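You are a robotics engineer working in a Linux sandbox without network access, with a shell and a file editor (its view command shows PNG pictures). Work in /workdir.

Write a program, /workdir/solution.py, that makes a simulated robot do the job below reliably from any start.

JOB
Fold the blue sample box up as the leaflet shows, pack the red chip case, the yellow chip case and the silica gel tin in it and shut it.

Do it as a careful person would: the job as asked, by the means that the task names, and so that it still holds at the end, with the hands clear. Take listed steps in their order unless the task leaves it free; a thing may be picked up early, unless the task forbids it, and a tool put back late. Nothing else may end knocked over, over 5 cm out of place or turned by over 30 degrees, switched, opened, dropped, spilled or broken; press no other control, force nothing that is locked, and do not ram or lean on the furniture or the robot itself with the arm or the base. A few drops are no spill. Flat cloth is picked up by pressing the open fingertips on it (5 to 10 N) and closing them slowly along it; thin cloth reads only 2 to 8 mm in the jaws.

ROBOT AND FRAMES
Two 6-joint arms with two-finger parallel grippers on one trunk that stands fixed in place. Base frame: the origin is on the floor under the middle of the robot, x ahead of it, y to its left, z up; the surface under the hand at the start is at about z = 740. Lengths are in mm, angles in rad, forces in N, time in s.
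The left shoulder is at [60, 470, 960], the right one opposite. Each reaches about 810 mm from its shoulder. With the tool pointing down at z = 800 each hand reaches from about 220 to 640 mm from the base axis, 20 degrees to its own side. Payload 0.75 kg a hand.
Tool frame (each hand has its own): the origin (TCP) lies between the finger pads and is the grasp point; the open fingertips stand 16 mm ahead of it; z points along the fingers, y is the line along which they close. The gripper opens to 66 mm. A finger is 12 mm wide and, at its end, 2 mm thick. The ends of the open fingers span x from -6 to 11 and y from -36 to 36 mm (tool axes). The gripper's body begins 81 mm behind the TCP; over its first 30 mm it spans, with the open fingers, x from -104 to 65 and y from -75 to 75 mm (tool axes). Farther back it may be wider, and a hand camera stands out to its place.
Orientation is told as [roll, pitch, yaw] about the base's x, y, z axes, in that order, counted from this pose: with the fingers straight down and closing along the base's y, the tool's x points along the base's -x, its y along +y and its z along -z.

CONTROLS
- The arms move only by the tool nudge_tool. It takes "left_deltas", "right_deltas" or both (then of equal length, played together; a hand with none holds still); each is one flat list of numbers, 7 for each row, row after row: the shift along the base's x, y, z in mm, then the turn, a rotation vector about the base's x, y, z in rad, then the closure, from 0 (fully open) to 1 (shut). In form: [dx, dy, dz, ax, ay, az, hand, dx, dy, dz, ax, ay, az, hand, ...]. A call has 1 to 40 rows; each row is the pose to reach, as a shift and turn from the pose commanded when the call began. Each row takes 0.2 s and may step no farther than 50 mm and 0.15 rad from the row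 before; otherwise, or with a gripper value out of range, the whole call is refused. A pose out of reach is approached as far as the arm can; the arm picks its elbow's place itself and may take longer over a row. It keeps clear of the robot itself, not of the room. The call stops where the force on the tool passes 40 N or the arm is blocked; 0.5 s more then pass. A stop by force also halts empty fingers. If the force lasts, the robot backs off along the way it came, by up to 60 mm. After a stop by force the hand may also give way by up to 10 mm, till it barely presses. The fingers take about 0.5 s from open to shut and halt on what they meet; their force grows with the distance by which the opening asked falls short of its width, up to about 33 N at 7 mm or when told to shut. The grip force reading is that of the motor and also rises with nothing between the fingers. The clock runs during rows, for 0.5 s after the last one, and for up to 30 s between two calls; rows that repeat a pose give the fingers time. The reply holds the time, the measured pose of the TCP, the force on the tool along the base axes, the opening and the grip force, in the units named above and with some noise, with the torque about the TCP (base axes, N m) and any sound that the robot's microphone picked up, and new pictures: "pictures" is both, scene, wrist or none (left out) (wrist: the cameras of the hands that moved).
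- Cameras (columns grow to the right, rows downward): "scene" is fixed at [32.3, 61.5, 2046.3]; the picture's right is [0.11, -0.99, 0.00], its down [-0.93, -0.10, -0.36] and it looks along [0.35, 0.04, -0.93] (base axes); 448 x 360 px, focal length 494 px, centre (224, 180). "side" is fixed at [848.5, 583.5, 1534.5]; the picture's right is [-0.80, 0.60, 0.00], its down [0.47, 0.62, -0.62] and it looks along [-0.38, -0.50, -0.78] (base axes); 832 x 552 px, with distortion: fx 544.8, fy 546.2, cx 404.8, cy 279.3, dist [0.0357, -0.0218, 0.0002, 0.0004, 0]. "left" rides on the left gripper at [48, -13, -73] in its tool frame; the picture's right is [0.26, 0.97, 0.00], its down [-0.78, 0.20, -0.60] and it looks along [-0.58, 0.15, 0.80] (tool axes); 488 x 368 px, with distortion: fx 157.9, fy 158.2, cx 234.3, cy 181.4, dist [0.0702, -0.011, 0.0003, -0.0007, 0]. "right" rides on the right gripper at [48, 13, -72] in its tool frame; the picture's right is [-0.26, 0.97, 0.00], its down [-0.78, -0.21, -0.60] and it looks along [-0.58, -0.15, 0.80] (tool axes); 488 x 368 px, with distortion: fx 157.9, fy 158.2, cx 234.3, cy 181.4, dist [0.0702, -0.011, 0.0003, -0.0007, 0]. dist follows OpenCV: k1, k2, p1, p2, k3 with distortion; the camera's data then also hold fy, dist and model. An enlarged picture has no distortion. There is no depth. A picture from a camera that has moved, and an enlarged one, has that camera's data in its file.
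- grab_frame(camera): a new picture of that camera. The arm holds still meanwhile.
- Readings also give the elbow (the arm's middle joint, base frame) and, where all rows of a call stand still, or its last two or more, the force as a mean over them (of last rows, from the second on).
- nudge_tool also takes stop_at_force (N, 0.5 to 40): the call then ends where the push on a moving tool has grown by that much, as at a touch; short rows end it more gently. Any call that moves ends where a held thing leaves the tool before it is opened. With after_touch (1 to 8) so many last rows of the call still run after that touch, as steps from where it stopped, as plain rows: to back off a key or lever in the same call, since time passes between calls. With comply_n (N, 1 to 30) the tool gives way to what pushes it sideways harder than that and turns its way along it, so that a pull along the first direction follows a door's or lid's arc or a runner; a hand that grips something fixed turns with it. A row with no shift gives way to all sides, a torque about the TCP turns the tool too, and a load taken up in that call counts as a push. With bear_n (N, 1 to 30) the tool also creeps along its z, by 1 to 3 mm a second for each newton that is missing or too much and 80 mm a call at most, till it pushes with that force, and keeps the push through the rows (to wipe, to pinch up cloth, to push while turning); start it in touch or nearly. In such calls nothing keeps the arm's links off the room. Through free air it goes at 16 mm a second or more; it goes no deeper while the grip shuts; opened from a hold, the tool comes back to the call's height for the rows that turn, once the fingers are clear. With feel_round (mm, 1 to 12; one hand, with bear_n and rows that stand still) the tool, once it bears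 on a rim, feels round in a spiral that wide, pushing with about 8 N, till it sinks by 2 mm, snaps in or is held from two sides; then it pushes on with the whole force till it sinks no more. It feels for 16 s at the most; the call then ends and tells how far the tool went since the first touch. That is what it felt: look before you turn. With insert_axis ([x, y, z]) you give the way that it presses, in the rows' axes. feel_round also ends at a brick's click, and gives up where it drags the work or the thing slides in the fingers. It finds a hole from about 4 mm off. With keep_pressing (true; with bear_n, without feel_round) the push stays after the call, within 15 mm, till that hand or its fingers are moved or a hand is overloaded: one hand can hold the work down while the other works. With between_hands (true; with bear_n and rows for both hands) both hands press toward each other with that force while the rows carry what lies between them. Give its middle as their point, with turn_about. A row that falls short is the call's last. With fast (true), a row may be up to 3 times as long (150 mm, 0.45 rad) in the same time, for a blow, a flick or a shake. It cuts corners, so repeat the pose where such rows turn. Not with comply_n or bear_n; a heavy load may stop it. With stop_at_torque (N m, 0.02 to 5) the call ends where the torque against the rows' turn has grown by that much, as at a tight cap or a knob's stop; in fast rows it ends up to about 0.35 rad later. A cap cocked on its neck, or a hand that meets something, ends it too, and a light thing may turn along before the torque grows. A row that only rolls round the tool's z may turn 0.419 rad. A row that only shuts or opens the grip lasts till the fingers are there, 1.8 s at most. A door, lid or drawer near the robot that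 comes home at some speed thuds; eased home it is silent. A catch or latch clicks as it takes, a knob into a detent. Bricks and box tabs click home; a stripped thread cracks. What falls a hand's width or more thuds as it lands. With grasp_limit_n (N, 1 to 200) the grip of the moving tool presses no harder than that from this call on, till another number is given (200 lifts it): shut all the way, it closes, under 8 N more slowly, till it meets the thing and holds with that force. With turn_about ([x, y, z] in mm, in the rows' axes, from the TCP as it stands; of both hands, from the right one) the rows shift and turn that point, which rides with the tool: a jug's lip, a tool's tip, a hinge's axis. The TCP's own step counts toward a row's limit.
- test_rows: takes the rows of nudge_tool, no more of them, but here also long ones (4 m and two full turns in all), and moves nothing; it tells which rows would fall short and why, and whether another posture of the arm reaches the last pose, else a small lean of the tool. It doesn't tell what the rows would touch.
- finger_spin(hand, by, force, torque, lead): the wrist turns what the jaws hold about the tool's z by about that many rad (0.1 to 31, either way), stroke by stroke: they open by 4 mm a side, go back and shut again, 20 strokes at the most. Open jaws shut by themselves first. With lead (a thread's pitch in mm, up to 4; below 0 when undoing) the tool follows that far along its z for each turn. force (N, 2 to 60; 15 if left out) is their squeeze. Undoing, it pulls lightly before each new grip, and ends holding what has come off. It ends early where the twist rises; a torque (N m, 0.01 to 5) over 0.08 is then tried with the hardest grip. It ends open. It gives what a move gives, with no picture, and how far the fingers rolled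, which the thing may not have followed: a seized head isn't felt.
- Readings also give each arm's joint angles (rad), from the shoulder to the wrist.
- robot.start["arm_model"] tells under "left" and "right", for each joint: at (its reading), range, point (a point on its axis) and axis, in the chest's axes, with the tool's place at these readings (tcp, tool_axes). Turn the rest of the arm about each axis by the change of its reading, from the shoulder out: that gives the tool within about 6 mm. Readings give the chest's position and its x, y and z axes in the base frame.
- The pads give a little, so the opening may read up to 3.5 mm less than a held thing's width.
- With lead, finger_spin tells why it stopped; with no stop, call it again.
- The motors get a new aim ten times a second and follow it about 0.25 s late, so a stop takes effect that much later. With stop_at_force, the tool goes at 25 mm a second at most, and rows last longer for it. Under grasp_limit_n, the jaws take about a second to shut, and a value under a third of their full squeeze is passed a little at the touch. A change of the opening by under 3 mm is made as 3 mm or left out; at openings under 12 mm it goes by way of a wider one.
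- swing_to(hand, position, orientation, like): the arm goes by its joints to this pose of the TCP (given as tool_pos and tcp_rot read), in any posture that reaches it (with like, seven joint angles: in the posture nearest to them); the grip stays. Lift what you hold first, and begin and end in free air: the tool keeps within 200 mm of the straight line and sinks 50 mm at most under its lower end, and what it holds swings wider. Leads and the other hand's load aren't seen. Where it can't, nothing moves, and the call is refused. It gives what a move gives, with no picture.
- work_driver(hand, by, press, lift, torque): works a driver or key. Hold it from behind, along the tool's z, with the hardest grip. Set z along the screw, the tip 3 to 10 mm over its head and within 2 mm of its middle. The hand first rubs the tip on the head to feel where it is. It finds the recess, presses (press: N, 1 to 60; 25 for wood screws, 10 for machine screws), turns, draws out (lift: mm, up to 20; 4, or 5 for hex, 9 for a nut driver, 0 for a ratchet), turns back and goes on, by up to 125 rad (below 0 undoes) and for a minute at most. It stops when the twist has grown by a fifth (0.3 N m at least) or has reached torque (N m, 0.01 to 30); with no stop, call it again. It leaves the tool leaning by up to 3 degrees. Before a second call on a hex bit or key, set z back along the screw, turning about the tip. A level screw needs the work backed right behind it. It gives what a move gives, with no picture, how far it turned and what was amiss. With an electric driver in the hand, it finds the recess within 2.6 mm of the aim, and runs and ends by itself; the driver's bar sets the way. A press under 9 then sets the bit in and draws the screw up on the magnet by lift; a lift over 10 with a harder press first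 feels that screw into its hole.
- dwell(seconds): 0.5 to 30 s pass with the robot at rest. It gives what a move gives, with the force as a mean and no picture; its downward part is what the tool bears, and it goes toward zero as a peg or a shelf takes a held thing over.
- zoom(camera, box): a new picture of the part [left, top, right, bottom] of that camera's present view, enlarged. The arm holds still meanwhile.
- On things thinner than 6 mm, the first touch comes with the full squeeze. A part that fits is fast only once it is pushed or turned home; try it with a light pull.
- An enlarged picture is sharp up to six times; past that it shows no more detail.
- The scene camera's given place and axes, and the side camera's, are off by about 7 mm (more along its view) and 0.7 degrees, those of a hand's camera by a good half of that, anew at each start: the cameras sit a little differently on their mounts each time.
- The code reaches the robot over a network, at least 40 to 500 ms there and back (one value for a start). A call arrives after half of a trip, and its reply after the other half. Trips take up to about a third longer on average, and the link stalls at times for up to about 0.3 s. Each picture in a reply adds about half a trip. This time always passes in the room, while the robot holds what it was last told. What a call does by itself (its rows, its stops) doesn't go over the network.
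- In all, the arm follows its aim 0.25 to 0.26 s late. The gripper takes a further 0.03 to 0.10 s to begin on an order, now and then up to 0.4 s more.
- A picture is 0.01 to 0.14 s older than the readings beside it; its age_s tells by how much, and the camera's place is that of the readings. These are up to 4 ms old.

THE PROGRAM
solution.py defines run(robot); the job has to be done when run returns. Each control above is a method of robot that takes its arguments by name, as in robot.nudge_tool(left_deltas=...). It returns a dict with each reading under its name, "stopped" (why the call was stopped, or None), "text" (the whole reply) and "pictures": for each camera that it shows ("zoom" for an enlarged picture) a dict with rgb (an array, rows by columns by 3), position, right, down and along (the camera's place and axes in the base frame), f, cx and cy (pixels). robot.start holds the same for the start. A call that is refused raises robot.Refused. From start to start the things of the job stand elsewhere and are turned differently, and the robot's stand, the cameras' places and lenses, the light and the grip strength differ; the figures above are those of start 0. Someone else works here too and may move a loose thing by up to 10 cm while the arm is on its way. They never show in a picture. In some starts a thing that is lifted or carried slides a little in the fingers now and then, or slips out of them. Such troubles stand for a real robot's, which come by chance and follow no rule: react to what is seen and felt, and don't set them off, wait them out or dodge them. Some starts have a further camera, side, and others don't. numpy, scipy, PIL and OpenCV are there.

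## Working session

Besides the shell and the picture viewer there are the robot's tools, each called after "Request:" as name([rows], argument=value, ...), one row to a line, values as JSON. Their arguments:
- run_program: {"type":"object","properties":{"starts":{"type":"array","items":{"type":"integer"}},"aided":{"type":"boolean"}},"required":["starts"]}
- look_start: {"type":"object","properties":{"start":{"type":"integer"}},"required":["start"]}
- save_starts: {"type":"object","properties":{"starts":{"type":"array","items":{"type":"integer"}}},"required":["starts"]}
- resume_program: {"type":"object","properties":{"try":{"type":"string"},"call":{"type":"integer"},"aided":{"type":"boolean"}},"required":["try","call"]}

Start 0 reads:
time: 0.0
left_tool_pos: [367.2, 198.4, 1031.3]
left_tcp_rot: [0.011, 0.01, -0.002]
left_ft_force: [0.1, -0.2, 0.7]
left_ft_torque: [0.01, 0.03, -0.03]
left_finger_gap: 65.9
left_grip_force: 0.1
left_joint angles: [0.724, 0.185, 0.0, 1.429, 0.0, 1.545, 0.721]
left_elbow: [144.8, 394.9, 1244.0]
right_tool_pos: [332.6, -115.6, 1021.0]
right_tcp_rot: [-0.014, 0.01, 0.005]
right_ft_force: [0.2, 0.0, -0.1]
right_ft_torque: [0.0, -0.01, 0.02]
right_finger_gap: 65.9
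right_grip_force: 0.1
right_joint angles: [0.915, 0.319, 0.0, 1.271, 0.002, 1.571, 0.909]
right_elbow: [151.8, -351.2, 1226.0]
chest position: [-0.1, 0.0, 959.8]
chest axes: [[1.0, 0.0004, 0.0], [-0.0004, 1.0, 0.0], [0.0, 0.0, 1.0]]
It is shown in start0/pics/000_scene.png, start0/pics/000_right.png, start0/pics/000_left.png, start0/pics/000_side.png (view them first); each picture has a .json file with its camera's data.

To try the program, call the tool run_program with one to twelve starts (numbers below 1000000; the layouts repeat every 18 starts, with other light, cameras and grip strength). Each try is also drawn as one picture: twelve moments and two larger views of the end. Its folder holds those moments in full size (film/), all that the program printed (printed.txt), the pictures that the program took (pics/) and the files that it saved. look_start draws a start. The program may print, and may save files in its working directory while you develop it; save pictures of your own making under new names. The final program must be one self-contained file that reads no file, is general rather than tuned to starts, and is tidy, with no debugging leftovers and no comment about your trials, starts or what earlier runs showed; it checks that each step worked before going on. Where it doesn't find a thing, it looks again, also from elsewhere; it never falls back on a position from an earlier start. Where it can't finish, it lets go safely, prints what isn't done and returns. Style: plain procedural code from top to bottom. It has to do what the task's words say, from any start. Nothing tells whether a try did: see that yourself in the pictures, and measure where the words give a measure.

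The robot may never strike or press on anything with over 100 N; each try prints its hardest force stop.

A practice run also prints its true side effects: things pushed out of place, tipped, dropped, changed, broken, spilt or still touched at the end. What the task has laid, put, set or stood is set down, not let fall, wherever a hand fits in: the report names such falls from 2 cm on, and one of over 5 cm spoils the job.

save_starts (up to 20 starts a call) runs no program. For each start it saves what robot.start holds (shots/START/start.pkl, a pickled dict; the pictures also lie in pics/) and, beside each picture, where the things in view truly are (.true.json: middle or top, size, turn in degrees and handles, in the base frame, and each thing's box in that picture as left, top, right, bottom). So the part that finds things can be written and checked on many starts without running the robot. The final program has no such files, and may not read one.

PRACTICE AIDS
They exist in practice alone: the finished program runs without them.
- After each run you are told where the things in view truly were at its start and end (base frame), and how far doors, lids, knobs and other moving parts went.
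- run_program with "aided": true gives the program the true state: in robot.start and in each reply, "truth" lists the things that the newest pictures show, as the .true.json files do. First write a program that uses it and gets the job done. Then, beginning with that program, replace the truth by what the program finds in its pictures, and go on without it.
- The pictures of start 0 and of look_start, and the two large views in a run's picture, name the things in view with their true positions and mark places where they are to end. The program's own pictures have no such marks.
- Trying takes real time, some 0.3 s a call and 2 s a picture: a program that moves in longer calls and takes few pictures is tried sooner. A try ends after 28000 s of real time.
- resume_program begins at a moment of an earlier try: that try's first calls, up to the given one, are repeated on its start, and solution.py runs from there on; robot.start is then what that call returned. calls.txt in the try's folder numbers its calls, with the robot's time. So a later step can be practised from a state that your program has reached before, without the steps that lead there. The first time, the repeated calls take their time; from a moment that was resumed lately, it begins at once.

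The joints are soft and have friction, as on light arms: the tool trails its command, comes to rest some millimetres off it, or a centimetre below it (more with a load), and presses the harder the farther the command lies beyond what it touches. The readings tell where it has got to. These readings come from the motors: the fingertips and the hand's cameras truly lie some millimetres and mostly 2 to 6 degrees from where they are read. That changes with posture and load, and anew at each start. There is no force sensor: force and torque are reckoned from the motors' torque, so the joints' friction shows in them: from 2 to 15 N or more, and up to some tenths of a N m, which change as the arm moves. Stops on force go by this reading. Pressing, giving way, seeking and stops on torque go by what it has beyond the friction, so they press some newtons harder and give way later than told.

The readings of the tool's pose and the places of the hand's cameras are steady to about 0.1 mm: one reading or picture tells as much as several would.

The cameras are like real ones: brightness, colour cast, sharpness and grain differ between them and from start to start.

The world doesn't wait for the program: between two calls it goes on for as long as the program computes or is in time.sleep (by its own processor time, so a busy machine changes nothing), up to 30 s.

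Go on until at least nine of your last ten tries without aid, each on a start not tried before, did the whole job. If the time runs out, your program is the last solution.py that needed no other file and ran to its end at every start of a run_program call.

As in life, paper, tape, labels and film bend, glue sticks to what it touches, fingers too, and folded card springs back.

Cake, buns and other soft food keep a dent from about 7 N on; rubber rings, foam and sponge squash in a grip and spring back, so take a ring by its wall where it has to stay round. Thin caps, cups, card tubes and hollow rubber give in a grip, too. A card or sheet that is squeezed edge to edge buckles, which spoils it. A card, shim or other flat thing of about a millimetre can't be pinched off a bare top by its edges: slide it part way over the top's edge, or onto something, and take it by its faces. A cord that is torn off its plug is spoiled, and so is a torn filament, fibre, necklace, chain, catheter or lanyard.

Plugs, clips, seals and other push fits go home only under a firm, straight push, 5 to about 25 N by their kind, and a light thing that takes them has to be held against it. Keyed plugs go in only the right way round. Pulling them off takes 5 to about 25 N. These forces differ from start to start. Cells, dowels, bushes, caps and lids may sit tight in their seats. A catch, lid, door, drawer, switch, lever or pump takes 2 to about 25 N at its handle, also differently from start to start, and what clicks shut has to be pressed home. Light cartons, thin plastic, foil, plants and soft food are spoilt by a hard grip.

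```bash
cd /workdir; ls -laR . | head -60; cat start0/pics/*.json; nproc; free -g; python3 -V; pip list 2>/dev/null
```

```text
.:
total 16
drwxr-xr-x  4 agent agent 4096 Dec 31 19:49 .
drwxr-xr-x 22 root  root  4096 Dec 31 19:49 ..
drwxr-xr-x  2 agent agent 4096 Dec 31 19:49 pics
drwxr-xr-x  3 agent agent 4096 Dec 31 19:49 start0

./pics:
total 8
drwxr-xr-x 2 agent agent 4096 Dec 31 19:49 .
drwxr-xr-x 4 agent agent 4096 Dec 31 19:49 ..

./start0:
total 12
drwxr-xr-x 3 agent agent 4096 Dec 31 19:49 .
drwxr-xr-x 4 agent agent 4096 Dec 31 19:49 ..
drwxr-xr-x 2 agent agent 4096 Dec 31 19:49 pics

./start0/pics:
total 1368
drwxr-xr-x 2 agent agent   4096 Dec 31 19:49 .
drwxr-xr-x 3 agent agent   4096 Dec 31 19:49 ..
-rw-r--r-- 1 agent agent    271 Jan  1  1970 000_left.json
-rw-r--r-- 1 agent agent 232126 Jan  1  1970 000_left.png
-rw-r--r-- 1 agent agent    277 Jan  1  1970 000_right.json
-rw-r--r-- 1 agent agent 224944 Jan  1  1970 000_right.png
-rw-r--r-- 1 agent agent    194 Jan  1  1970 000_scene.json
-rw-r--r-- 1 agent agent 273147 Jan  1  1970 000_scene.png
-rw-r--r-- 1 agent agent    272 Jan  1  1970 000_side.json
-rw-r--r-- 1 agent agent 640867 Jan  1  1970 000_side.png
{"position": [320.0, 184.0, 1104.1], "right": [-0.2529, 0.9673, 0.0136], "down": [0.783, 0.1964, 0.5902], "along": [0.5683, 0.16, -0.8072], "f": 157.9, "cx": 234.3, "cy": 181.4, "fy": 158.2, "dist": [0.0702, -0.011, 0.0003, -0.0007, 0], "model": "radial", "age_s": 0.077}{"position": [285.6, -101.4, 1093.0], "right": [0.2513, 0.9678, -0.0159], "down": [0.7837, -0.1938, 0.5902], "along": [0.5681, -0.1608, -0.8071], "f": 157.9, "cx": 234.3, "cy": 181.4, "fy": 158.2, "dist": [0.0702, -0.011, 0.0003, -0.0007, 0], "model": "radial", "age_s": 0.064}{"position": [32.3, 61.5, 2046.3], "right": [0.1107, -0.9939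, 0.0], "down": [-0.9285, -0.1034, -0.3568], "along": [0.3546, 0.0395, -0.9342], "f": 494.5, "cx": 224.0, "cy": 180.0, "age_s": 0.093}{"position": [848.5, 583.5, 1534.5], "right": [-0.7983, 0.6023, 0.0], "down": [0.471, 0.6243, -0.6233], "along": [-0.3754, -0.4975, -0.782], "f": 544.8, "cx": 404.8, "cy": 279.3, "fy": 546.2, "dist": [0.0357, -0.0218, 0.0002, 0.0004, 0], "model": "radial", "age_s": 0.091}2
               total        used        free      shared  buff/cache   available
Mem:               3           0           3           0           0           3
Swap:              0           0           0
Python 3.13.15
```

View /workdir/start0/pics/000_scene.png

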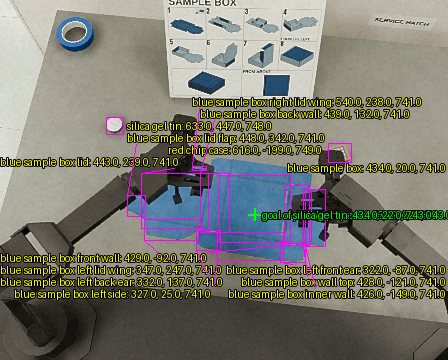

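View /workdir/start0/pics/000_side.png

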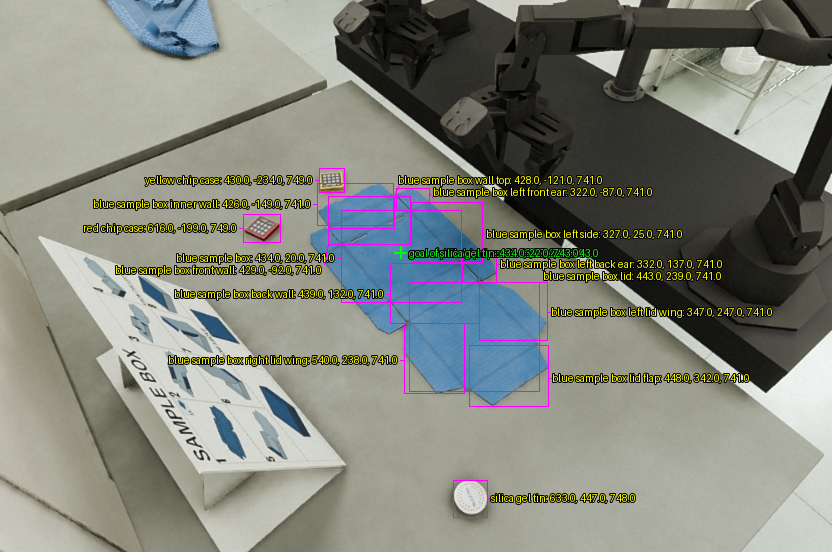

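View /workdir/start0/pics/000_left.png

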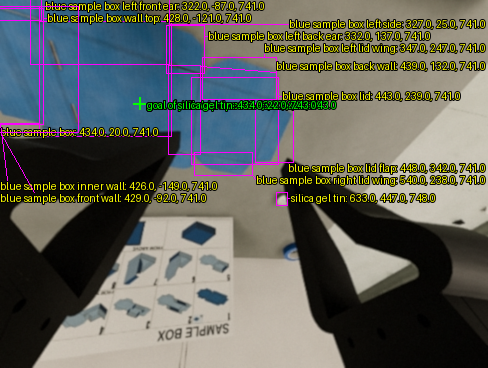

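View /workdir/start0/pics/000_right.png

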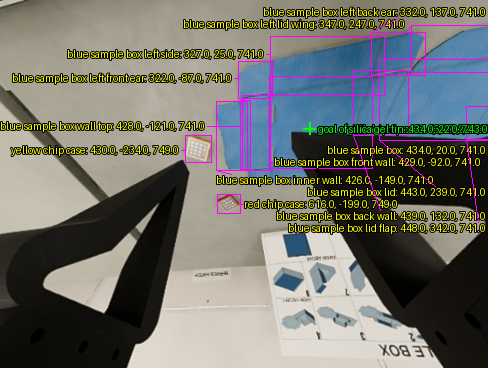

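Request:
save_starts(starts=[0,1,2,3,4,5,6,7,8,9,10,11,12,13,14,15,16,17])

```text
shots/0: start.pkl, pics/000_scene.true.json, pics/000_right.true.json, pics/000_left.true.json, pics/000_side.true.json
shots/1: start.pkl, pics/000_scene.true.json, pics/000_right.true.json, pics/000_left.true.json, pics/000_side.true.json
shots/2: start.pkl, pics/000_scene.true.json, pics/000_right.true.json, pics/000_left.true.json, pics/000_side.true.json
shots/3: start.pkl, pics/000_scene.true.json, pics/000_right.true.json, pics/000_left.true.json, pics/000_side.true.json
shots/4: start.pkl, pics/000_scene.true.json, pics/000_right.true.json, pics/000_left.true.json, pics/000_side.true.json
shots/5: start.pkl, pics/000_scene.true.json, pics/000_right.true.json, pics/000_left.true.json, pics/000_side.true.json
shots/6: start.pkl, pics/000_scene.true.json, pics/000_right.true.json, pics/000_left.true.json, pics/000_side.true.json
shots/7: start.pkl, pics/000_scene.true.json, pics/000_right.true.json, pics/000_left.true.json, pics/000_side.true.json
shots/8: start.pkl, pics/000_scene.true.json, pics/000_right.true.json, pics/000_left.true.json, pics/000_side.true.json
shots/9: start.pkl, pics/000_scene.true.json, pics/000_right.true.json, pics/000_left.true.json, pics/000_side.true.json
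shots/10: start.pkl, pics/000_scene.true.json, pics/000_right.true.json, pics/000_left.true.json, pics/000_side.true.json
shots/11: start.pkl, pics/000_scene.true.json, pics/000_right.true.json, pics/000_left.true.json, pics/000_side.true.json
shots/12: start.pkl, pics/000_scene.true.json, pics/000_right.true.json, pics/000_left.true.json, pics/000_side.true.json
shots/13: start.pkl, pics/000_scene.true.json, pics/000_right.true.json, pics/000_left.true.json, pics/000_side.true.json
shots/14: start.pkl, pics/000_scene.true.json, pics/000_right.true.json, pics/000_left.true.json, pics/000_side.true.json
shots/15: start.pkl, pics/000_scene.true.json, pics/000_right.true.json, pics/000_left.true.json, pics/000_side.true.json
shots/16: start.pkl, pics/000_scene.true.json, pics/000_right.true.json, pics/000_left.true.json, pics/000_side.true.json
shots/17: start.pkl, pics/000_scene.true.json, pics/000_right.true.json, pics/000_left.true.json, pics/000_side.true.json
```

```bash
cd /workdir; ls shots/0 shots/0/pics; python3 -c "
import json
d=json.load(open('shots/0/pics/000_side.true.json'))
print(type(d))
for t in (d if isinstance(d,list) else d.items()): print(t)
import pickle
s=pickle.load(open('shots/0/start.pkl','rb'))
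for k,v in s.items():
    if k!='pictures': print(k,v)
"
```

```text
shots/0:
pics
start.pkl

shots/0/pics:
000_left.json
000_left.png
000_left.true.json
000_right.json
000_right.png
000_right.true.json
000_scene.json
000_scene.png
000_scene.true.json
000_side.json
000_side.png
000_side.true.json
<class 'dict'>
('time_s', 0.0)
('things', [{'name': 'blue sample box', 'centre': [434.0, 20.0, 741.0], 'size': [163.0, 173.0, 3.0], 'yaw': -3.0, 'tilt': 0, 'foot_top_z': [740.0, 743.0], 'box': [341, 210, 461, 302]}, {'name': 'red chip case', 'centre': [616.0, -199.0, 749.0], 'size': [50.0, 50.0, 18.0], 'yaw': -67.0, 'tilt': 0, 'foot_top_z': [740.0, 757.0], 'box': [243, 214, 280, 242]}, {'name': 'blue sample box inside', 'top': [434.0, 22.0, 743.0], 'size': [136.0, 136.0], 'yaw': -3.0}, {'name': 'yellow chip case', 'centre': [430.0, -234.0, 749.0], 'size': [50.0, 50.0, 18.0], 'yaw': 151.0, 'tilt': 0, 'foot_top_z': [740.0, 757.0], 'box': [319, 168, 344, 192]}, {'name': 'silica gel tin', 'centre': [633.0, 447.0, 748.0], 'size': [45.0, 45.0, 17.0], 'yaw': -105.0, 'tilt': 0, 'foot_top_z': [740.0, 757.0], 'box': [453, 480, 487, 517]}, {'name': 'blue sample box left front ear', 'centre': [322.0, -87.0, 741.0], 'handles': [[331.0, -111.0, 741.0]], 'moves': 'turns', 'axis': [-1.0, 0.04, 0.0], 'pivot': [322.0, -58.0, 741.0], 'now': -0.0, 'shut_open': [90.0, 0.0], 'box': [396, 188, 429, 210]}, {'name': 'blue sample box left lid wing', 'centre': [347.0, 247.0, 741.0], 'handles': [[332.0, 259.0, 741.0]], 'moves': 'turns', 'axis': [0.04, 1.0, 0.0], 'pivot': [366.0, 243.0, 741.0], 'now': 0.0, 'shut_open': [90.0, 0.0], 'box': [479, 282, 547, 340]}, {'name': 'blue sample box wall top', 'centre': [428.0, -121.0, 741.0], 'moves': 'turns', 'axis': [-1.0, 0.04, 0.0], 'pivot': [428.0, -117.0, 741.0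], 'now': -0.0, 'shut_open': [90.0, 0.0], 'box': [328, 196, 394, 228]}, {'name': 'blue sample box inner wall', 'centre': [426.0, -149.0, 741.0], 'handles': [[426.0, -166.0, 741.0]], 'moves': 'turns', 'axis': [-1.0, 0.04, 0.0], 'pivot': [427.0, -124.0, 741.0], 'now': -0.0, 'shut_open': [90.0, 0.0], 'box': [317, 183, 393, 225]}, {'name': 'blue sample box front wall', 'centre': [429.0, -92.0, 741.0], 'moves': 'turns', 'axis': [-1.0, 0.04, 0.0], 'pivot': [430.0, -66.0, 741.0], 'now': -0.0, 'shut_open': [90.0, 0.0], 'box': [328, 196, 410, 244]}, {'name': 'blue sample box left back ear', 'centre': [332.0, 137.0, 741.0], 'handles': [[343.0, 158.0, 741.0]], 'moves': 'turns', 'axis': [1.0, -0.04, 0.0], 'pivot': [330.0, 108.0, 741.0], 'now': 0.0, 'shut_open': [90.0, 0.0], 'box': [462, 251, 496, 282]}, {'name': 'blue sample box lid', 'centre': [443.0, 239.0, 741.0], 'moves': 'turns', 'axis': [1.0, -0.04, 0.0], 'pivot': [440.0, 158.0, 741.0], 'now': 0.0, 'shut_open': [90.0, 0.0], 'box': [409, 282, 539, 391]}, {'name': 'blue sample box back wall', 'centre': [439.0, 132.0, 741.0], 'moves': 'turns', 'axis': [1.0, -0.04, 0.0], 'pivot': [438.0, 107.0, 741.0], 'now': -0.0, 'shut_open': [90.0, 0.0], 'box': [390, 263, 479, 323]}, {'name': 'blue sample box left side', 'centre': [327.0, 25.0, 741.0], 'moves': 'turns', 'axis': [0.04, 1.0, 0.0], 'pivot': [352.0, 24.0, 741.0], 'now': -0.0, 'shut_open': [90.0, 0.0], 'box': [411, 202, 482, 262]}, {'name': 'blue sample box lid flap', 'centre': [448.0, 342.0, 741.0], 'handles': [[448.0, 356.0, 741.0]], 'moves': 'turns', 'axis': [1.0, -0.04, 0.0], 'pivot': [447.0, 321.0, 741.0], 'now': 0.0, 'shut_open': [90.0, 0.0], 'box': [469, 345, 548, 406]}, {'name': 'blue sample box right lid wing', 'centre': [540.0, 238.0, 741.0], 'handles': [[556.0, 249.0, 741.0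]], 'moves': 'turns', 'axis': [-0.04, -1.0, 0.0], 'pivot': [520.0, 236.0, 741.0], 'now': 0.0, 'shut_open': [90.0, 0.0], 'box': [404, 323, 464, 393]}])
stopped None
text time: 0.0
left_tool_pos: [367.2, 198.4, 1031.3]
left_tcp_rot: [0.011, 0.01, -0.002]
left_ft_force: [0.1, -0.2, 0.7]
left_ft_torque: [0.01, 0.03, -0.03]
left_finger_gap: 65.9
left_grip_force: 0.1
left_joint angles: [0.724, 0.185, 0.0, 1.429, 0.0, 1.545, 0.721]
left_elbow: [144.8, 394.9, 1244.0]
right_tool_pos: [332.6, -115.6, 1021.0]
right_tcp_rot: [-0.014, 0.01, 0.005]
right_ft_force: [0.2, 0.0, -0.1]
right_ft_torque: [0.0, -0.01, 0.02]
right_finger_gap: 65.9
right_grip_force: 0.1
right_joint angles: [0.915, 0.319, 0.0, 1.271, 0.002, 1.571, 0.909]
right_elbow: [151.8, -351.2, 1226.0]
chest position: [-0.1, 0.0, 959.8]
chest axes: [[1.0, 0.0004, 0.0], [-0.0004, 1.0, 0.0], [0.0, 0.0, 1.0]]
time 0.0
left_tool_pos [367.2, 198.4, 1031.3]
left_tcp_rot [0.011, 0.01, -0.002]
left_ft_force [0.1, -0.2, 0.7]
left_ft_torque [0.01, 0.03, -0.03]
left_finger_gap 65.9
left_grip_force 0.1
left_joint angles [0.724, 0.185, 0.0, 1.429, 0.0, 1.545, 0.721]
left_elbow [144.8, 394.9, 1244.0]
right_tool_pos [332.6, -115.6, 1021.0]
right_tcp_rot [-0.014, 0.01, 0.005]
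right_ft_force [0.2, 0.0, -0.1]
right_ft_torque [0.0, -0.01, 0.02]
right_finger_gap 65.9
right_grip_force 0.1
right_joint angles [0.915, 0.319, 0.0, 1.271, 0.002, 1.571, 0.909]
right_elbow [151.8, -351.2, 1226.0]
chest position [-0.1, 0.0, 959.8]
chest axes [[1.0, 0.0004, 0.0], [-0.0004, 1.0, 0.0], [0.0, 0.0, 1.0]]
arm_model {'left': {'at': [0.72414, 0.18483, 0.0, 1.42855, -0.00052, 1.54409, 0.72065], 'range': [[-3.05433, 3.05433], [-1.81514, 1.22173], [0.0, 0.0], [0.03491, 3.10669], [-3.05433, 3.05433], [-1.8326, 2.19911], [-3.05433, 3.05433]], 'point': [[60.0, 470.0, -48.0], [60.0, 470.0, 0.0], [60.0, 470.0, 0.0], [145.1, 394.7, 283.9], [294.8, 262.3, 275.4], [369.6, 196.1, 271.2], [368.4, 197.2, 166.4]], 'axis': [[0.0, 0.0, -1.0], [0.6626, 0.749, 0.0], [0.0, 0.0, 0.0], [0.6626, 0.749, 0.0], [-0.7483, 0.662, 0.0426], [0.6626, 0.749, 0.0005], [0.0116, -0.0109, 0.9999]], 'slides': [False, False, False, False, False, False, False], 'tcp': [367.4, 198.3, 71.4], 'tool_axes': [[-0.9999, 0.0028, 0.0109], [0.0029, 0.9999, 0.0109], [-0.0108, 0.0109, -0.9999]]}, 'right': {'at': [0.91473, 0.31905, 0.0, 1.27008, 0.00122, 1.5708, 0.90914], 'range': [[-3.05433, 3.05433], [-1.81514, 1.22173], [0.0, 0.0], [0.03491, 3.10669], [-3.05433, 3.05433], [-1.8326, 2.19911], [-3.05433, 3.05433]], 'point': [[60.0, -470.0, -48.1], [60.0, -470.0, 0.0], [60.0, -470.0, 0.0], [151.9, -350.6, 266.2], [273.9, -192.2, 262.6], [334.9, -113.0, 260.7], [333.6, -114.4, 156.0]], 'axis': [[0.0, 0.0, 1.0], [-0.7924, 0.61, 0.0], [0.0, 0.0, 0.0], [-0.7924, 0.61, 0.0], [0.6099, 0.7923, -0.0182], [-0.7924, 0.61, 0.0012], [-0.012, -0.0137, -0.9998]], 'slides': [False, False, False, False, False, False, False], 'tcp': [332.5, -115.7, 61.0], 'tool_axes': [[-0.9999, -0.0047, 0.0113], [-0.0049, 0.9999, -0.0136], [-0.0113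, -0.0137, -0.9998]]}}
```

```bash
cd /workdir; mkdir -p tools view; cat > tools/starts.py <<'E'
import json,pickle,glob
import numpy as np
for s in range(18):
    T={}
    for f in glob.glob(f'shots/{s}/pics/*.true.json'):
        for t in json.load(open(f))['things']: T[t['name']]=t
    st=pickle.load(open(f'shots/{s}/start.pkl','rb'))
    print(s,list(st['pictures'].keys()), st['left_tool_pos'],st['right_tool_pos'], st['arm_model']['left']['point'][1], st['chest position'])
    for n,t in T.items():
        if 'moves' not in t and 'inside' not in n: print('    ',n,t['centre'],t['size'],t['yaw'])
    print('    parts',len([n for n in T if 'moves' in T[n]]), [n[16:] for n in T if 'right' in n])
E
python3 tools/starts.py
python3 - <<'E'
import pickle, numpy as np, cv2
ims=[]
for s in range(18):
    st=pickle.load(open(f'/workdir/shots/{s}/start.pkl','rb'))
    im=st['pictures']['scene']['rgb'].copy()
    cv2.putText(im,str(s),(5,25),0,0.8,(255,0,0),2)
    ims.append(im)
for k in range(2):
    g=np.vstack([np.hstack(ims[k*9+i*3:k*9+i*3+3]) for i in range(3)])
    cv2.imwrite(f'/workdir/view/scenes{k}.png',g[...,::-1])
E
```

```text
0 ['scene', 'right', 'left', 'side'] [367.2, 198.4, 1031.3] [332.6, -115.6, 1021.0] [60.0, 470.0, 0.0] [-0.1, 0.0, 959.8]
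     blue sample box [434.0, 20.0, 741.0] [163.0, 173.0, 3.0] -3.0
     red chip case [616.0, -199.0, 749.0] [50.0, 50.0, 18.0] -67.0
     yellow chip case [430.0, -234.0, 749.0] [50.0, 50.0, 18.0] 151.0
     silica gel tin [633.0, 447.0, 748.0] [45.0, 45.0, 17.0] -105.0
    parts 11 ['right lid wing']
1 ['scene', 'right', 'left', 'side'] [320.5, 147.6, 1011.3] [385.9, -157.1, 981.6] [60.0, 470.0, 0.0] [-0.1, -0.0, 960.2]
     blue sample box [479.0, 60.0, 741.0] [163.0, 173.0, 3.0] 1.0
     red chip case [469.0, -342.0, 749.0] [50.0, 50.0, 18.0] -5.0
     yellow chip case [521.0, -248.0, 749.0] [50.0, 50.0, 18.0] -117.0
     silica gel tin [309.0, 342.0, 748.0] [45.0, 45.0, 17.0] 10.0
    parts 11 ['right front ear', 'right side']
2 ['scene', 'right', 'left', 'side'] [326.0, 136.1, 1025.9] [313.1, -163.8, 1061.8] [60.0, 470.0, 0.0] [-0.1, -0.0, 959.8]
     blue sample box [447.0, 44.0, 741.0] [163.0, 173.0, 3.0] 2.0
     red chip case [586.0, -387.0, 749.0] [50.0, 50.0, 18.0] 122.0
     yellow chip case [647.0, -203.0, 749.0] [50.0, 50.0, 18.0] 125.0
     silica gel tin [593.0, 419.0, 748.0] [45.0, 45.0, 17.0] -93.0
    parts 11 ['right back ear', 'right side']
3 ['scene', 'right', 'left', 'side'] [326.7, 133.5, 994.2] [365.6, -199.8, 985.9] [60.0, 470.0, 0.0] [0.0, -0.0, 959.9]
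     blue sample box [362.0, 31.0, 741.0] [163.0, 173.0, 3.0] -146.0
     red chip case [647.0, -314.0, 749.0] [50.0, 50.0, 18.0] -55.0
     yellow chip case [472.0, -381.0, 749.0] [50.0, 50.0, 18.0] 63.0
     silica gel tin [459.0, 306.0, 748.0] [45.0, 45.0, 17.0] -4.0
    parts 11 ['right lid wing', 'right back ear', 'right front ear']
4 ['scene', 'right', 'left', 'side'] [350.5, 33.5, 1020.5] [440.5, -324.1, 1014.5] [60.0, 470.0, 0.0] [-0.0, 0.0, 959.8]
     blue sample box [391.0, -35.0, 741.0] [163.0, 173.0, 3.0] 144.0
     red chip case [571.0, -501.0, 749.0] [50.0, 50.0, 18.0] -6.0
     yellow chip case [511.0, -419.0, 749.0] [50.0, 50.0, 18.0] -12.0
     silica gel tin [407.0, 371.0, 748.0] [45.0, 45.0, 17.0] 132.0
    parts 11 ['right side', 'right front ear', 'right back ear']
5 ['scene', 'right', 'left', 'side'] [370.6, 190.8, 1008.2] [368.5, -195.4, 996.2] [60.0, 470.0, 0.0] [-0.0, 0.1, 960.0]
     blue sample box [491.0, 112.0, 741.0] [163.0, 173.0, 3.0] 174.0
     red chip case [483.0, -288.0, 749.0] [50.0, 50.0, 18.0] -108.0
     yellow chip case [411.0, -372.0, 749.0] [50.0, 50.0, 18.0] 122.0
     silica gel tin [529.0, 391.0, 748.0] [45.0, 45.0, 17.0] -156.0
    parts 11 ['right front ear', 'right lid wing', 'right side', 'right back ear']
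6 ['scene', 'right', 'left', 'side'] [311.3, 167.5, 1059.3] [341.7, -88.1, 1022.8] [60.0, 470.0, 0.0] [0.0, 0.2, 960.0]
     blue sample box [426.0, 66.0, 741.0] [163.0, 173.0, 3.0] 24.0
     red chip case [435.0, -211.0, 749.0] [50.0, 50.0, 18.0] -78.0
     yellow chip case [642.0, -210.0, 749.0] [50.0, 50.0, 18.0] 94.0
     silica gel tin [541.0, 435.0, 748.0] [45.0, 45.0, 17.0] -28.0
    parts 11 ['right back ear', 'right lid wing']
7 ['scene', 'right', 'left', 'side'] [341.2, 88.0, 978.3] [463.5, -323.8, 1008.5] [60.0, 470.0, 0.0] [-0.0, 0.0, 960.1]
     blue sample box [415.0, -55.0, 741.0] [163.0, 173.0, 3.0] 22.0
     red chip case [303.0, -304.0, 749.0] [50.0, 50.0, 18.0] -44.0
     yellow chip case [710.0, -318.0, 749.0] [50.0, 50.0, 18.0] 164.0
     silica gel tin [553.0, 306.0, 748.0] [45.0, 45.0, 17.0] 36.0
    parts 11 ['right lid wing', 'right back ear']
8 ['scene', 'right', 'left', 'side'] [281.1, 65.2, 1045.8] [305.1, -178.6, 1068.1] [60.0, 470.0, 0.0] [-0.2, 0.0, 960.0]
     blue sample box [388.0, 50.0, 741.0] [163.0, 173.0, 3.0] -169.0
     red chip case [358.0, -366.0, 749.0] [50.0, 50.0, 18.0] -45.0
     yellow chip case [642.0, -388.0, 749.0] [50.0, 50.0, 18.0] -27.0
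     silica gel tin [479.0, 288.0, 748.0] [45.0, 45.0, 17.0] 52.0
    parts 11 ['right side', 'right front ear', 'right lid wing', 'right back ear']
9 ['scene', 'right', 'left', 'side'] [335.0, 110.2, 1048.5] [378.6, -173.3, 992.6] [60.0, 470.0, 0.0] [-0.0, 0.0, 960.0]
     blue sample box [433.0, 42.0, 741.0] [163.0, 173.0, 3.0] 3.0
     red chip case [372.0, -291.0, 749.0] [50.0, 50.0, 18.0] 107.0
     yellow chip case [635.0, -337.0, 749.0] [50.0, 50.0, 18.0] 100.0
     silica gel tin [362.0, 509.0, 748.0] [45.0, 45.0, 17.0] -148.0
    parts 11 ['right front ear', 'right back ear']
10 ['scene', 'right', 'left', 'side'] [333.5, 115.8, 1044.7] [313.2, -163.4, 1072.4] [60.0, 470.0, 0.0] [0.1, 0.1, 960.0]
     blue sample box [507.0, 55.0, 741.0] [163.0, 173.0, 3.0] 160.0
     red chip case [305.0, -295.0, 749.0] [50.0, 50.0, 18.0] -8.0
     yellow chip case [473.0, -461.0, 749.0] [50.0, 50.0, 18.0] -104.0
     silica gel tin [458.0, 306.0, 748.0] [45.0, 45.0, 17.0] 74.0
    parts 11 ['right side', 'right back ear', 'right front ear', 'right lid wing']
11 ['scene', 'right', 'left', 'side'] [379.6, 407.8, 968.4] [287.9, 2.9, 944.8] [60.0, 470.0, 0.0] [0.1, -0.1, 960.0]
     blue sample box [468.0, 283.0, 741.0] [163.0, 173.0, 3.0] 22.0
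     red chip case [372.0, -82.0, 749.0] [50.0, 50.0, 18.0] -97.0
     yellow chip case [503.0, 21.0, 749.0] [50.0, 50.0, 18.0] -103.0
     silica gel tin [261.0, 147.0, 748.0] [45.0, 45.0, 17.0] 49.0
    parts 11 ['right back ear', 'right lid wing', 'right side']
12 ['scene', 'right', 'left', 'side'] [347.9, 53.5, 1020.4] [369.2, -194.5, 1017.2] [60.0, 470.0, 0.0] [0.1, -0.0, 960.0]
     blue sample box [447.0, 27.0, 741.0] [163.0, 173.0, 3.0] -157.0
     red chip case [344.0, -325.0, 749.0] [50.0, 50.0, 18.0] -38.0
     yellow chip case [541.0, -370.0, 749.0] [50.0, 50.0, 18.0] -171.0
     silica gel tin [322.0, 280.0, 748.0] [45.0, 45.0, 17.0] -39.0
    parts 11 ['right front ear', 'right lid wing', 'right back ear', 'right side']
13 ['scene', 'right', 'left', 'side'] [338.1, 100.8, 1002.9] [311.9, -166.1, 1042.0] [60.0, 470.0, 0.0] [0.1, 0.0, 959.8]
     blue sample box [461.0, -54.0, 741.0] [163.0, 173.0, 3.0] 16.0
     red chip case [467.0, -381.0, 749.0] [50.0, 50.0, 18.0] -13.0
     yellow chip case [581.0, -295.0, 749.0] [50.0, 50.0, 18.0] 76.0
     silica gel tin [388.0, 431.0, 748.0] [45.0, 45.0, 17.0] 94.0
    parts 11 ['right lid wing', 'right back ear']
14 ['scene', 'right', 'left', 'side'] [328.2, 130.6, 1034.9] [317.2, -153.7, 1061.5] [60.0, 470.0, 0.0] [-0.1, -0.0, 959.9]
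     blue sample box [394.0, -8.0, 741.0] [163.0, 173.0, 3.0] 30.0
     red chip case [309.0, -246.0, 749.0] [50.0, 50.0, 18.0] -54.0
     yellow chip case [436.0, -257.0, 749.0] [50.0, 50.0, 18.0] -82.0
     silica gel tin [438.0, 343.0, 748.0] [45.0, 45.0, 17.0] -6.0
    parts 11 ['right back ear', 'right lid wing', 'right side']
15 ['scene', 'right', 'left', 'side'] [335.2, 109.1, 982.0] [350.9, -226.4, 1037.6] [60.0, 470.0, 0.0] [0.0, -0.0, 960.1]
     blue sample box [425.0, -49.0, 741.0] [163.0, 173.0, 3.0] 24.0
     red chip case [449.0, -410.0, 749.0] [50.0, 50.0, 18.0] -158.0
     yellow chip case [504.0, -284.0, 749.0] [50.0, 50.0, 18.0] 140.0
     silica gel tin [556.0, 350.0, 748.0] [45.0, 45.0, 17.0] 152.0
    parts 11 ['right lid wing', 'right back ear']
16 ['scene', 'right', 'left', 'side'] [327.0, 133.0, 1005.2] [312.9, -164.4, 1074.4] [60.0, 470.0, 0.0] [0.1, 0.3, 959.8]
     blue sample box [449.0, 100.0, 741.0] [163.0, 173.0, 3.0] 160.0
     red chip case [498.0, -258.0, 749.0] [50.0, 50.0, 18.0] 76.0
     yellow chip case [527.0, -453.0, 749.0] [50.0, 50.0, 18.0] 101.0
     silica gel tin [511.0, 377.0, 748.0] [45.0, 45.0, 17.0] -115.0
    parts 11 ['right side', 'right back ear', 'right front ear', 'right lid wing']
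17 ['scene', 'right', 'left', 'side'] [350.7, 22.5, 987.3] [401.1, -334.6, 1034.5] [60.0, 470.0, 0.0] [-0.1, -0.2, 960.0]
     blue sample box [448.0, -100.0, 741.0] [163.0, 173.0, 3.0] -2.0
     red chip case [689.0, -300.0, 749.0] [50.0, 50.0, 18.0] -165.0
     yellow chip case [364.0, -383.0, 749.0] [50.0, 50.0, 18.0] 89.0
     silica gel tin [320.0, 252.0, 748.0] [45.0, 45.0, 17.0] 31.0
    parts 11 ['right back ear']
```

View /workdir/view/scenes0.png

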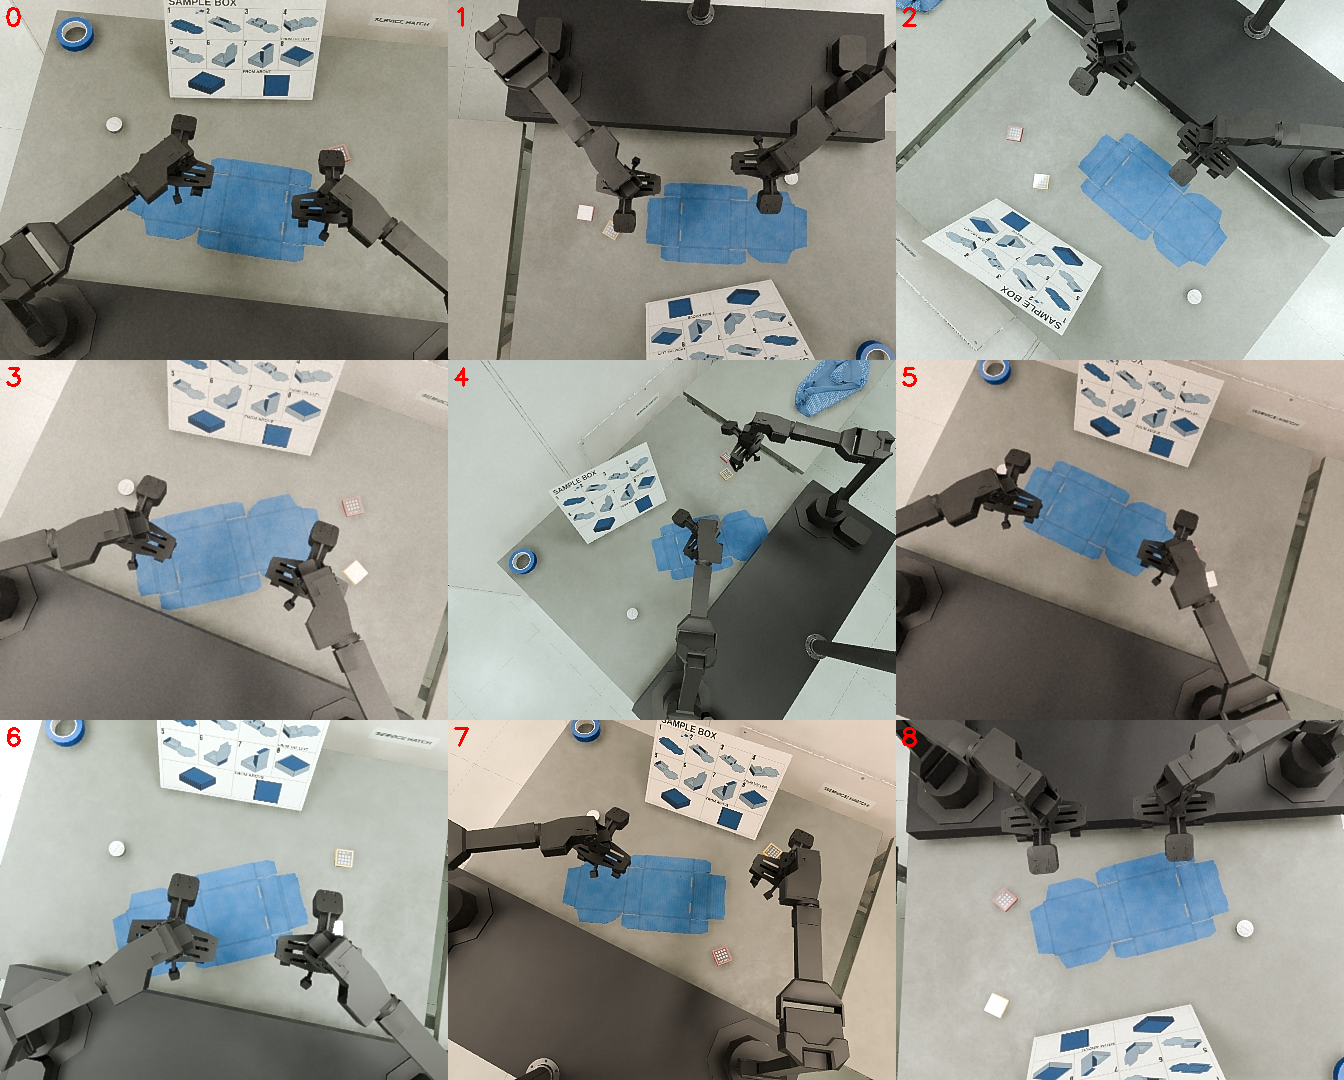

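```bash
cd /workdir; cat > solution.py <<'E'
import numpy as np, time, os, sys
def run(robot):
    print(os.getcwd(), sys.version, [a for a in dir(robot) if not a.startswith('_')])
    rows=[]
    L=[];R=[]
    for i in range(1,7):
        L+=[-10*i,35*i,5*i,0,0,0,0]
        R+=[-10*i,-45*i,5*i,0,0,0,0]
    r=robot.nudge_tool(left_deltas=L,right_deltas=R,pictures='both')
    print(r['text']); print(r.keys())
    print({k:(v if k!='rgb' else v.shape) for k,v in r['pictures']['left'].items()})
    for cam,box in [('scene',[160,0,245,68]),('scene',[240,0,325,68]),('scene',[160,0,330,110]),('side',[30,220,360,500]),('side',[300,170,450,290]),('side',[380,260,560,420]),('scene',[120,140,340,280])]:
        r=robot.zoom(camera=cam,box=box)
        print(r['text'])
        print({k:(v if k!='rgb' else v.shape) for k,v in r['pictures']['zoom'].items()})
    print(r.get('truth'))
E
```

```text
(no output)
```

Request:
run_program(starts=[0], aided=true)

```text
start 0: the program ran to its end; ended at 4 s after 8 calls; force stops 0; side effects: none; picture: runs/002_start0/film.png
truly, at the start (base frame, mm): blue sample box middle [434.0, 20.0, 741.0], turned -3.0 degrees; red chip case middle [616.0, -199.0, 749.0], turned -67.0 degrees; blue sample box inside top [434.0, 22.0, 743.0], turned -3.0 degrees; yellow chip case middle [430.0, -234.0, 749.0], turned 151.0 degrees; silica gel tin middle [633.0, 447.0, 748.0], turned -105.0 degrees; blue sample box left front ear middle [322.0, -87.0, 741.0], turned to -0.0 degrees (shut 90.0, open 0.0); blue sample box left lid wing middle [347.0, 247.0, 741.0], turned to 0.0 degrees (shut 90.0, open 0.0); blue sample box wall top middle [428.0, -121.0, 741.0], turned to -0.0 degrees (shut 90.0, open 0.0); blue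 sample box inner wall middle [426.0, -149.0, 741.0], turned to -0.0 degrees (shut 90.0, open 0.0); blue sample box front wall middle [429.0, -92.0, 741.0], turned to -0.0 degrees (shut 90.0, open 0.0); blue sample box left back ear middle [332.0, 137.0, 741.0], turned to 0.0 degrees (shut 90.0, open 0.0); blue sample box lid middle [443.0, 239.0, 741.0], turned to 0.0 degrees (shut 90.0, open 0.0); blue sample box back wall middle [439.0, 132.0, 741.0], turned to -0.0 degrees (shut 90.0, open 0.0); blue sample box left side middle [327.0, 25.0, 741.0], turned to -0.0 degrees (shut 90.0, open 0.0); blue sample box lid flap middle [448.0, 342.0, 741.0], turned to 0.0 degrees (shut 90.0, open 0.0); blue sample box right lid wing middle [540.0, 238.0, 741.0], turned to 0.0 degrees (shut 90.0, open 0.0)
truly, at the end (base frame, mm): blue sample box middle [434.0, 20.0, 741.0], turned -3.0 degrees; red chip case middle [616.0, -199.0, 749.0], turned -67.0 degrees; blue sample box inside top [434.0, 22.0, 743.0], turned -3.0 degrees; yellow chip case middle [430.0, -234.0, 749.0], turned 151.0 degrees; silica gel tin middle [633.0, 447.0, 748.0], turned -105.0 degrees; blue sample box lid flap middle [448.0, 342.0, 741.0], turned to 0.0 degrees (shut 90.0, open 0.0); blue sample box left lid wing middle [347.0, 247.0, 741.0], turned to 0.0 degrees (shut 90.0, open 0.0); blue sample box lid middle [443.0, 239.0, 741.0], turned to 0.0 degrees (shut 90.0, open 0.0); blue sample box inner wall middle [426.0, -149.0, 741.0], turned to -0.0 degrees (shut 90.0, open 0.0); blue sample box left back ear middle [332.0, 137.0, 741.0], turned to 0.0 degrees (shut 90.0, open 0.0); blue sample box right lid wing middle [540.0, 238.0, 741.0], turned to 0.0 degrees (shut 90.0, open 0.0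); blue sample box left front ear middle [322.0, -87.0, 741.0], turned to -0.0 degrees (shut 90.0, open 0.0); blue sample box wall top middle [428.0, -121.0, 741.0], turned to -0.0 degrees (shut 90.0, open 0.0); blue sample box back wall middle [439.0, 132.0, 741.0], turned to -0.0 degrees (shut 90.0, open 0.0)
truly, parts that move: blue sample box left front ear turns from 90 (shut) to 0 (open) degrees: -0 at the start, -0 to -0 on the way, -0 at the end; blue sample box left lid wing turns from 90 (shut) to 0 (open) degrees: 0 at the start, 0 to 0 on the way, 0 at the end; blue sample box wall top turns from 90 (shut) to 0 (open) degrees: -0 at the start, -0 to -0 on the way, -0 at the end; blue sample box inner wall turns from 90 (shut) to 0 (open) degrees: -0 at the start, -0 to -0 on the way, -0 at the end; blue sample box front wall turns from 90 (shut) to 0 (open) degrees: -0 at the start, -0 to -0 on the way, -0 at the end; blue sample box left back ear turns from 90 (shut) to 0 (open) degrees: 0 at the start, 0 to 0 on the way, 0 at the end; blue sample box lid turns from 90 (shut) to 0 (open) degrees: 0 at the start, 0 to 0 on the way, 0 at the end; blue sample box back wall turns from 90 (shut) to 0 (open) degrees: -0 at the start, -0 to -0 on the way, -0 at the end
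'tilt': 0, 'foot_top_z': [740.0, 743.0]}, {'name': 'red chip case', 'centre': [616.0, -199.0, 749.0], 'size': [50.0, 50.0, 18.0], 'yaw': -67.0, 'tilt': 0, 'foot_top_z': [740.0, 757.0]}, {'name': 'blue sample box inside', 'top': [434.0, 22.0, 743.0], 'size': [136.0, 136.0], 'yaw': -3.0}, {'name': 'yellow chip case', 'centre': [430.0, -234.0, 749.0], 'size': [50.0, 50.0, 18.0], 'yaw': 151.0, 'tilt': 0, 'foot_top_z': [740.0, 757.0]}, {'name': 'silica gel tin', 'centre': [633.0, 447.0, 748.0], 'size': [45.0, 45.0, 17.0], 'yaw': -105.0, 'tilt': 0, 'foot_top_z': [740.0, 757.0]}, {'name': 'blue sample box lid flap', 'centre': [448.0, 342.0, 741.0], 'handles': [[448.0, 356.0, 741.0]], 'moves': 'turns', 'axis': [1.0, -0.04, 0.0], 'pivot': [447.0, 321.0, 741.0], 'now': 0.0, 'shut_open': [90.0, 0.0]}, {'name': 'blue sample box left lid wing', 'centre': [347.0, 247.0, 741.0], 'handles': [[332.0, 259.0, 741.0]], 'moves': 'turns', 'axis': [0.04, 1.0, 0.0], 'pivot': [366.0, 243.0, 741.0], 'now': 0.0, 'shut_open': [90.0, 0.0]}, {'name': 'blue sample box lid', 'centre': [443.0, 239.0, 741.0], 'moves': 'turns', 'axis': [1.0, -0.04, 0.0], 'pivot': [440.0, 158.0, 741.0], 'now': 0.0, 'shut_open': [90.0, 0.0]}, {'name': 'blue sample box inner wall', 'centre': [426.0, -149.0, 741.0], 'handles': [[426.0, -166.0, 741.0]], 'moves': 'turns', 'axis': [-1.0, 0.04, 0.0], 'pivot': [427.0, -124.0, 741.0], 'now': -0.0, 'shut_open': [90.0, 0.0]}, {'name': 'blue sample box left back ear', 'centre': [332.0, 137.0, 741.0], 'handles': [[343.0, 158.0, 741.0]], 'moves': 'turns', 'axis': [1.0, -0.04, 0.0], 'pivot': [330.0, 108.0, 741.0], 'now': 0.0, 'shut_open': [90.0, 0.0]}, {'name': 'blue sample box right lid wing', 'centre': [540.0, 238.0, 741.0], 'handles': [[556.0, 249.0, 741.0]], 'moves': 'turns', 'axis':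 [-0.04, -1.0, 0.0], 'pivot': [520.0, 236.0, 741.0], 'now': 0.0, 'shut_open': [90.0, 0.0]}, {'name': 'blue sample box left front ear', 'centre': [322.0, -87.0, 741.0], 'handles': [[331.0, -111.0, 741.0]], 'moves': 'turns', 'axis': [-1.0, 0.04, 0.0], 'pivot': [322.0, -58.0, 741.0], 'now': -0.0, 'shut_open': [90.0, 0.0]}, {'name': 'blue sample box wall top', 'centre': [428.0, -121.0, 741.0], 'moves': 'turns', 'axis': [-1.0, 0.04, 0.0], 'pivot': [428.0, -117.0, 741.0], 'now': -0.0, 'shut_open': [90.0, 0.0]}, {'name': 'blue sample box back wall', 'centre': [439.0, 132.0, 741.0], 'moves': 'turns', 'axis': [1.0, -0.04, 0.0], 'pivot': [438.0, 107.0, 741.0], 'now': -0.0, 'shut_open': [90.0, 0.0]}]
```

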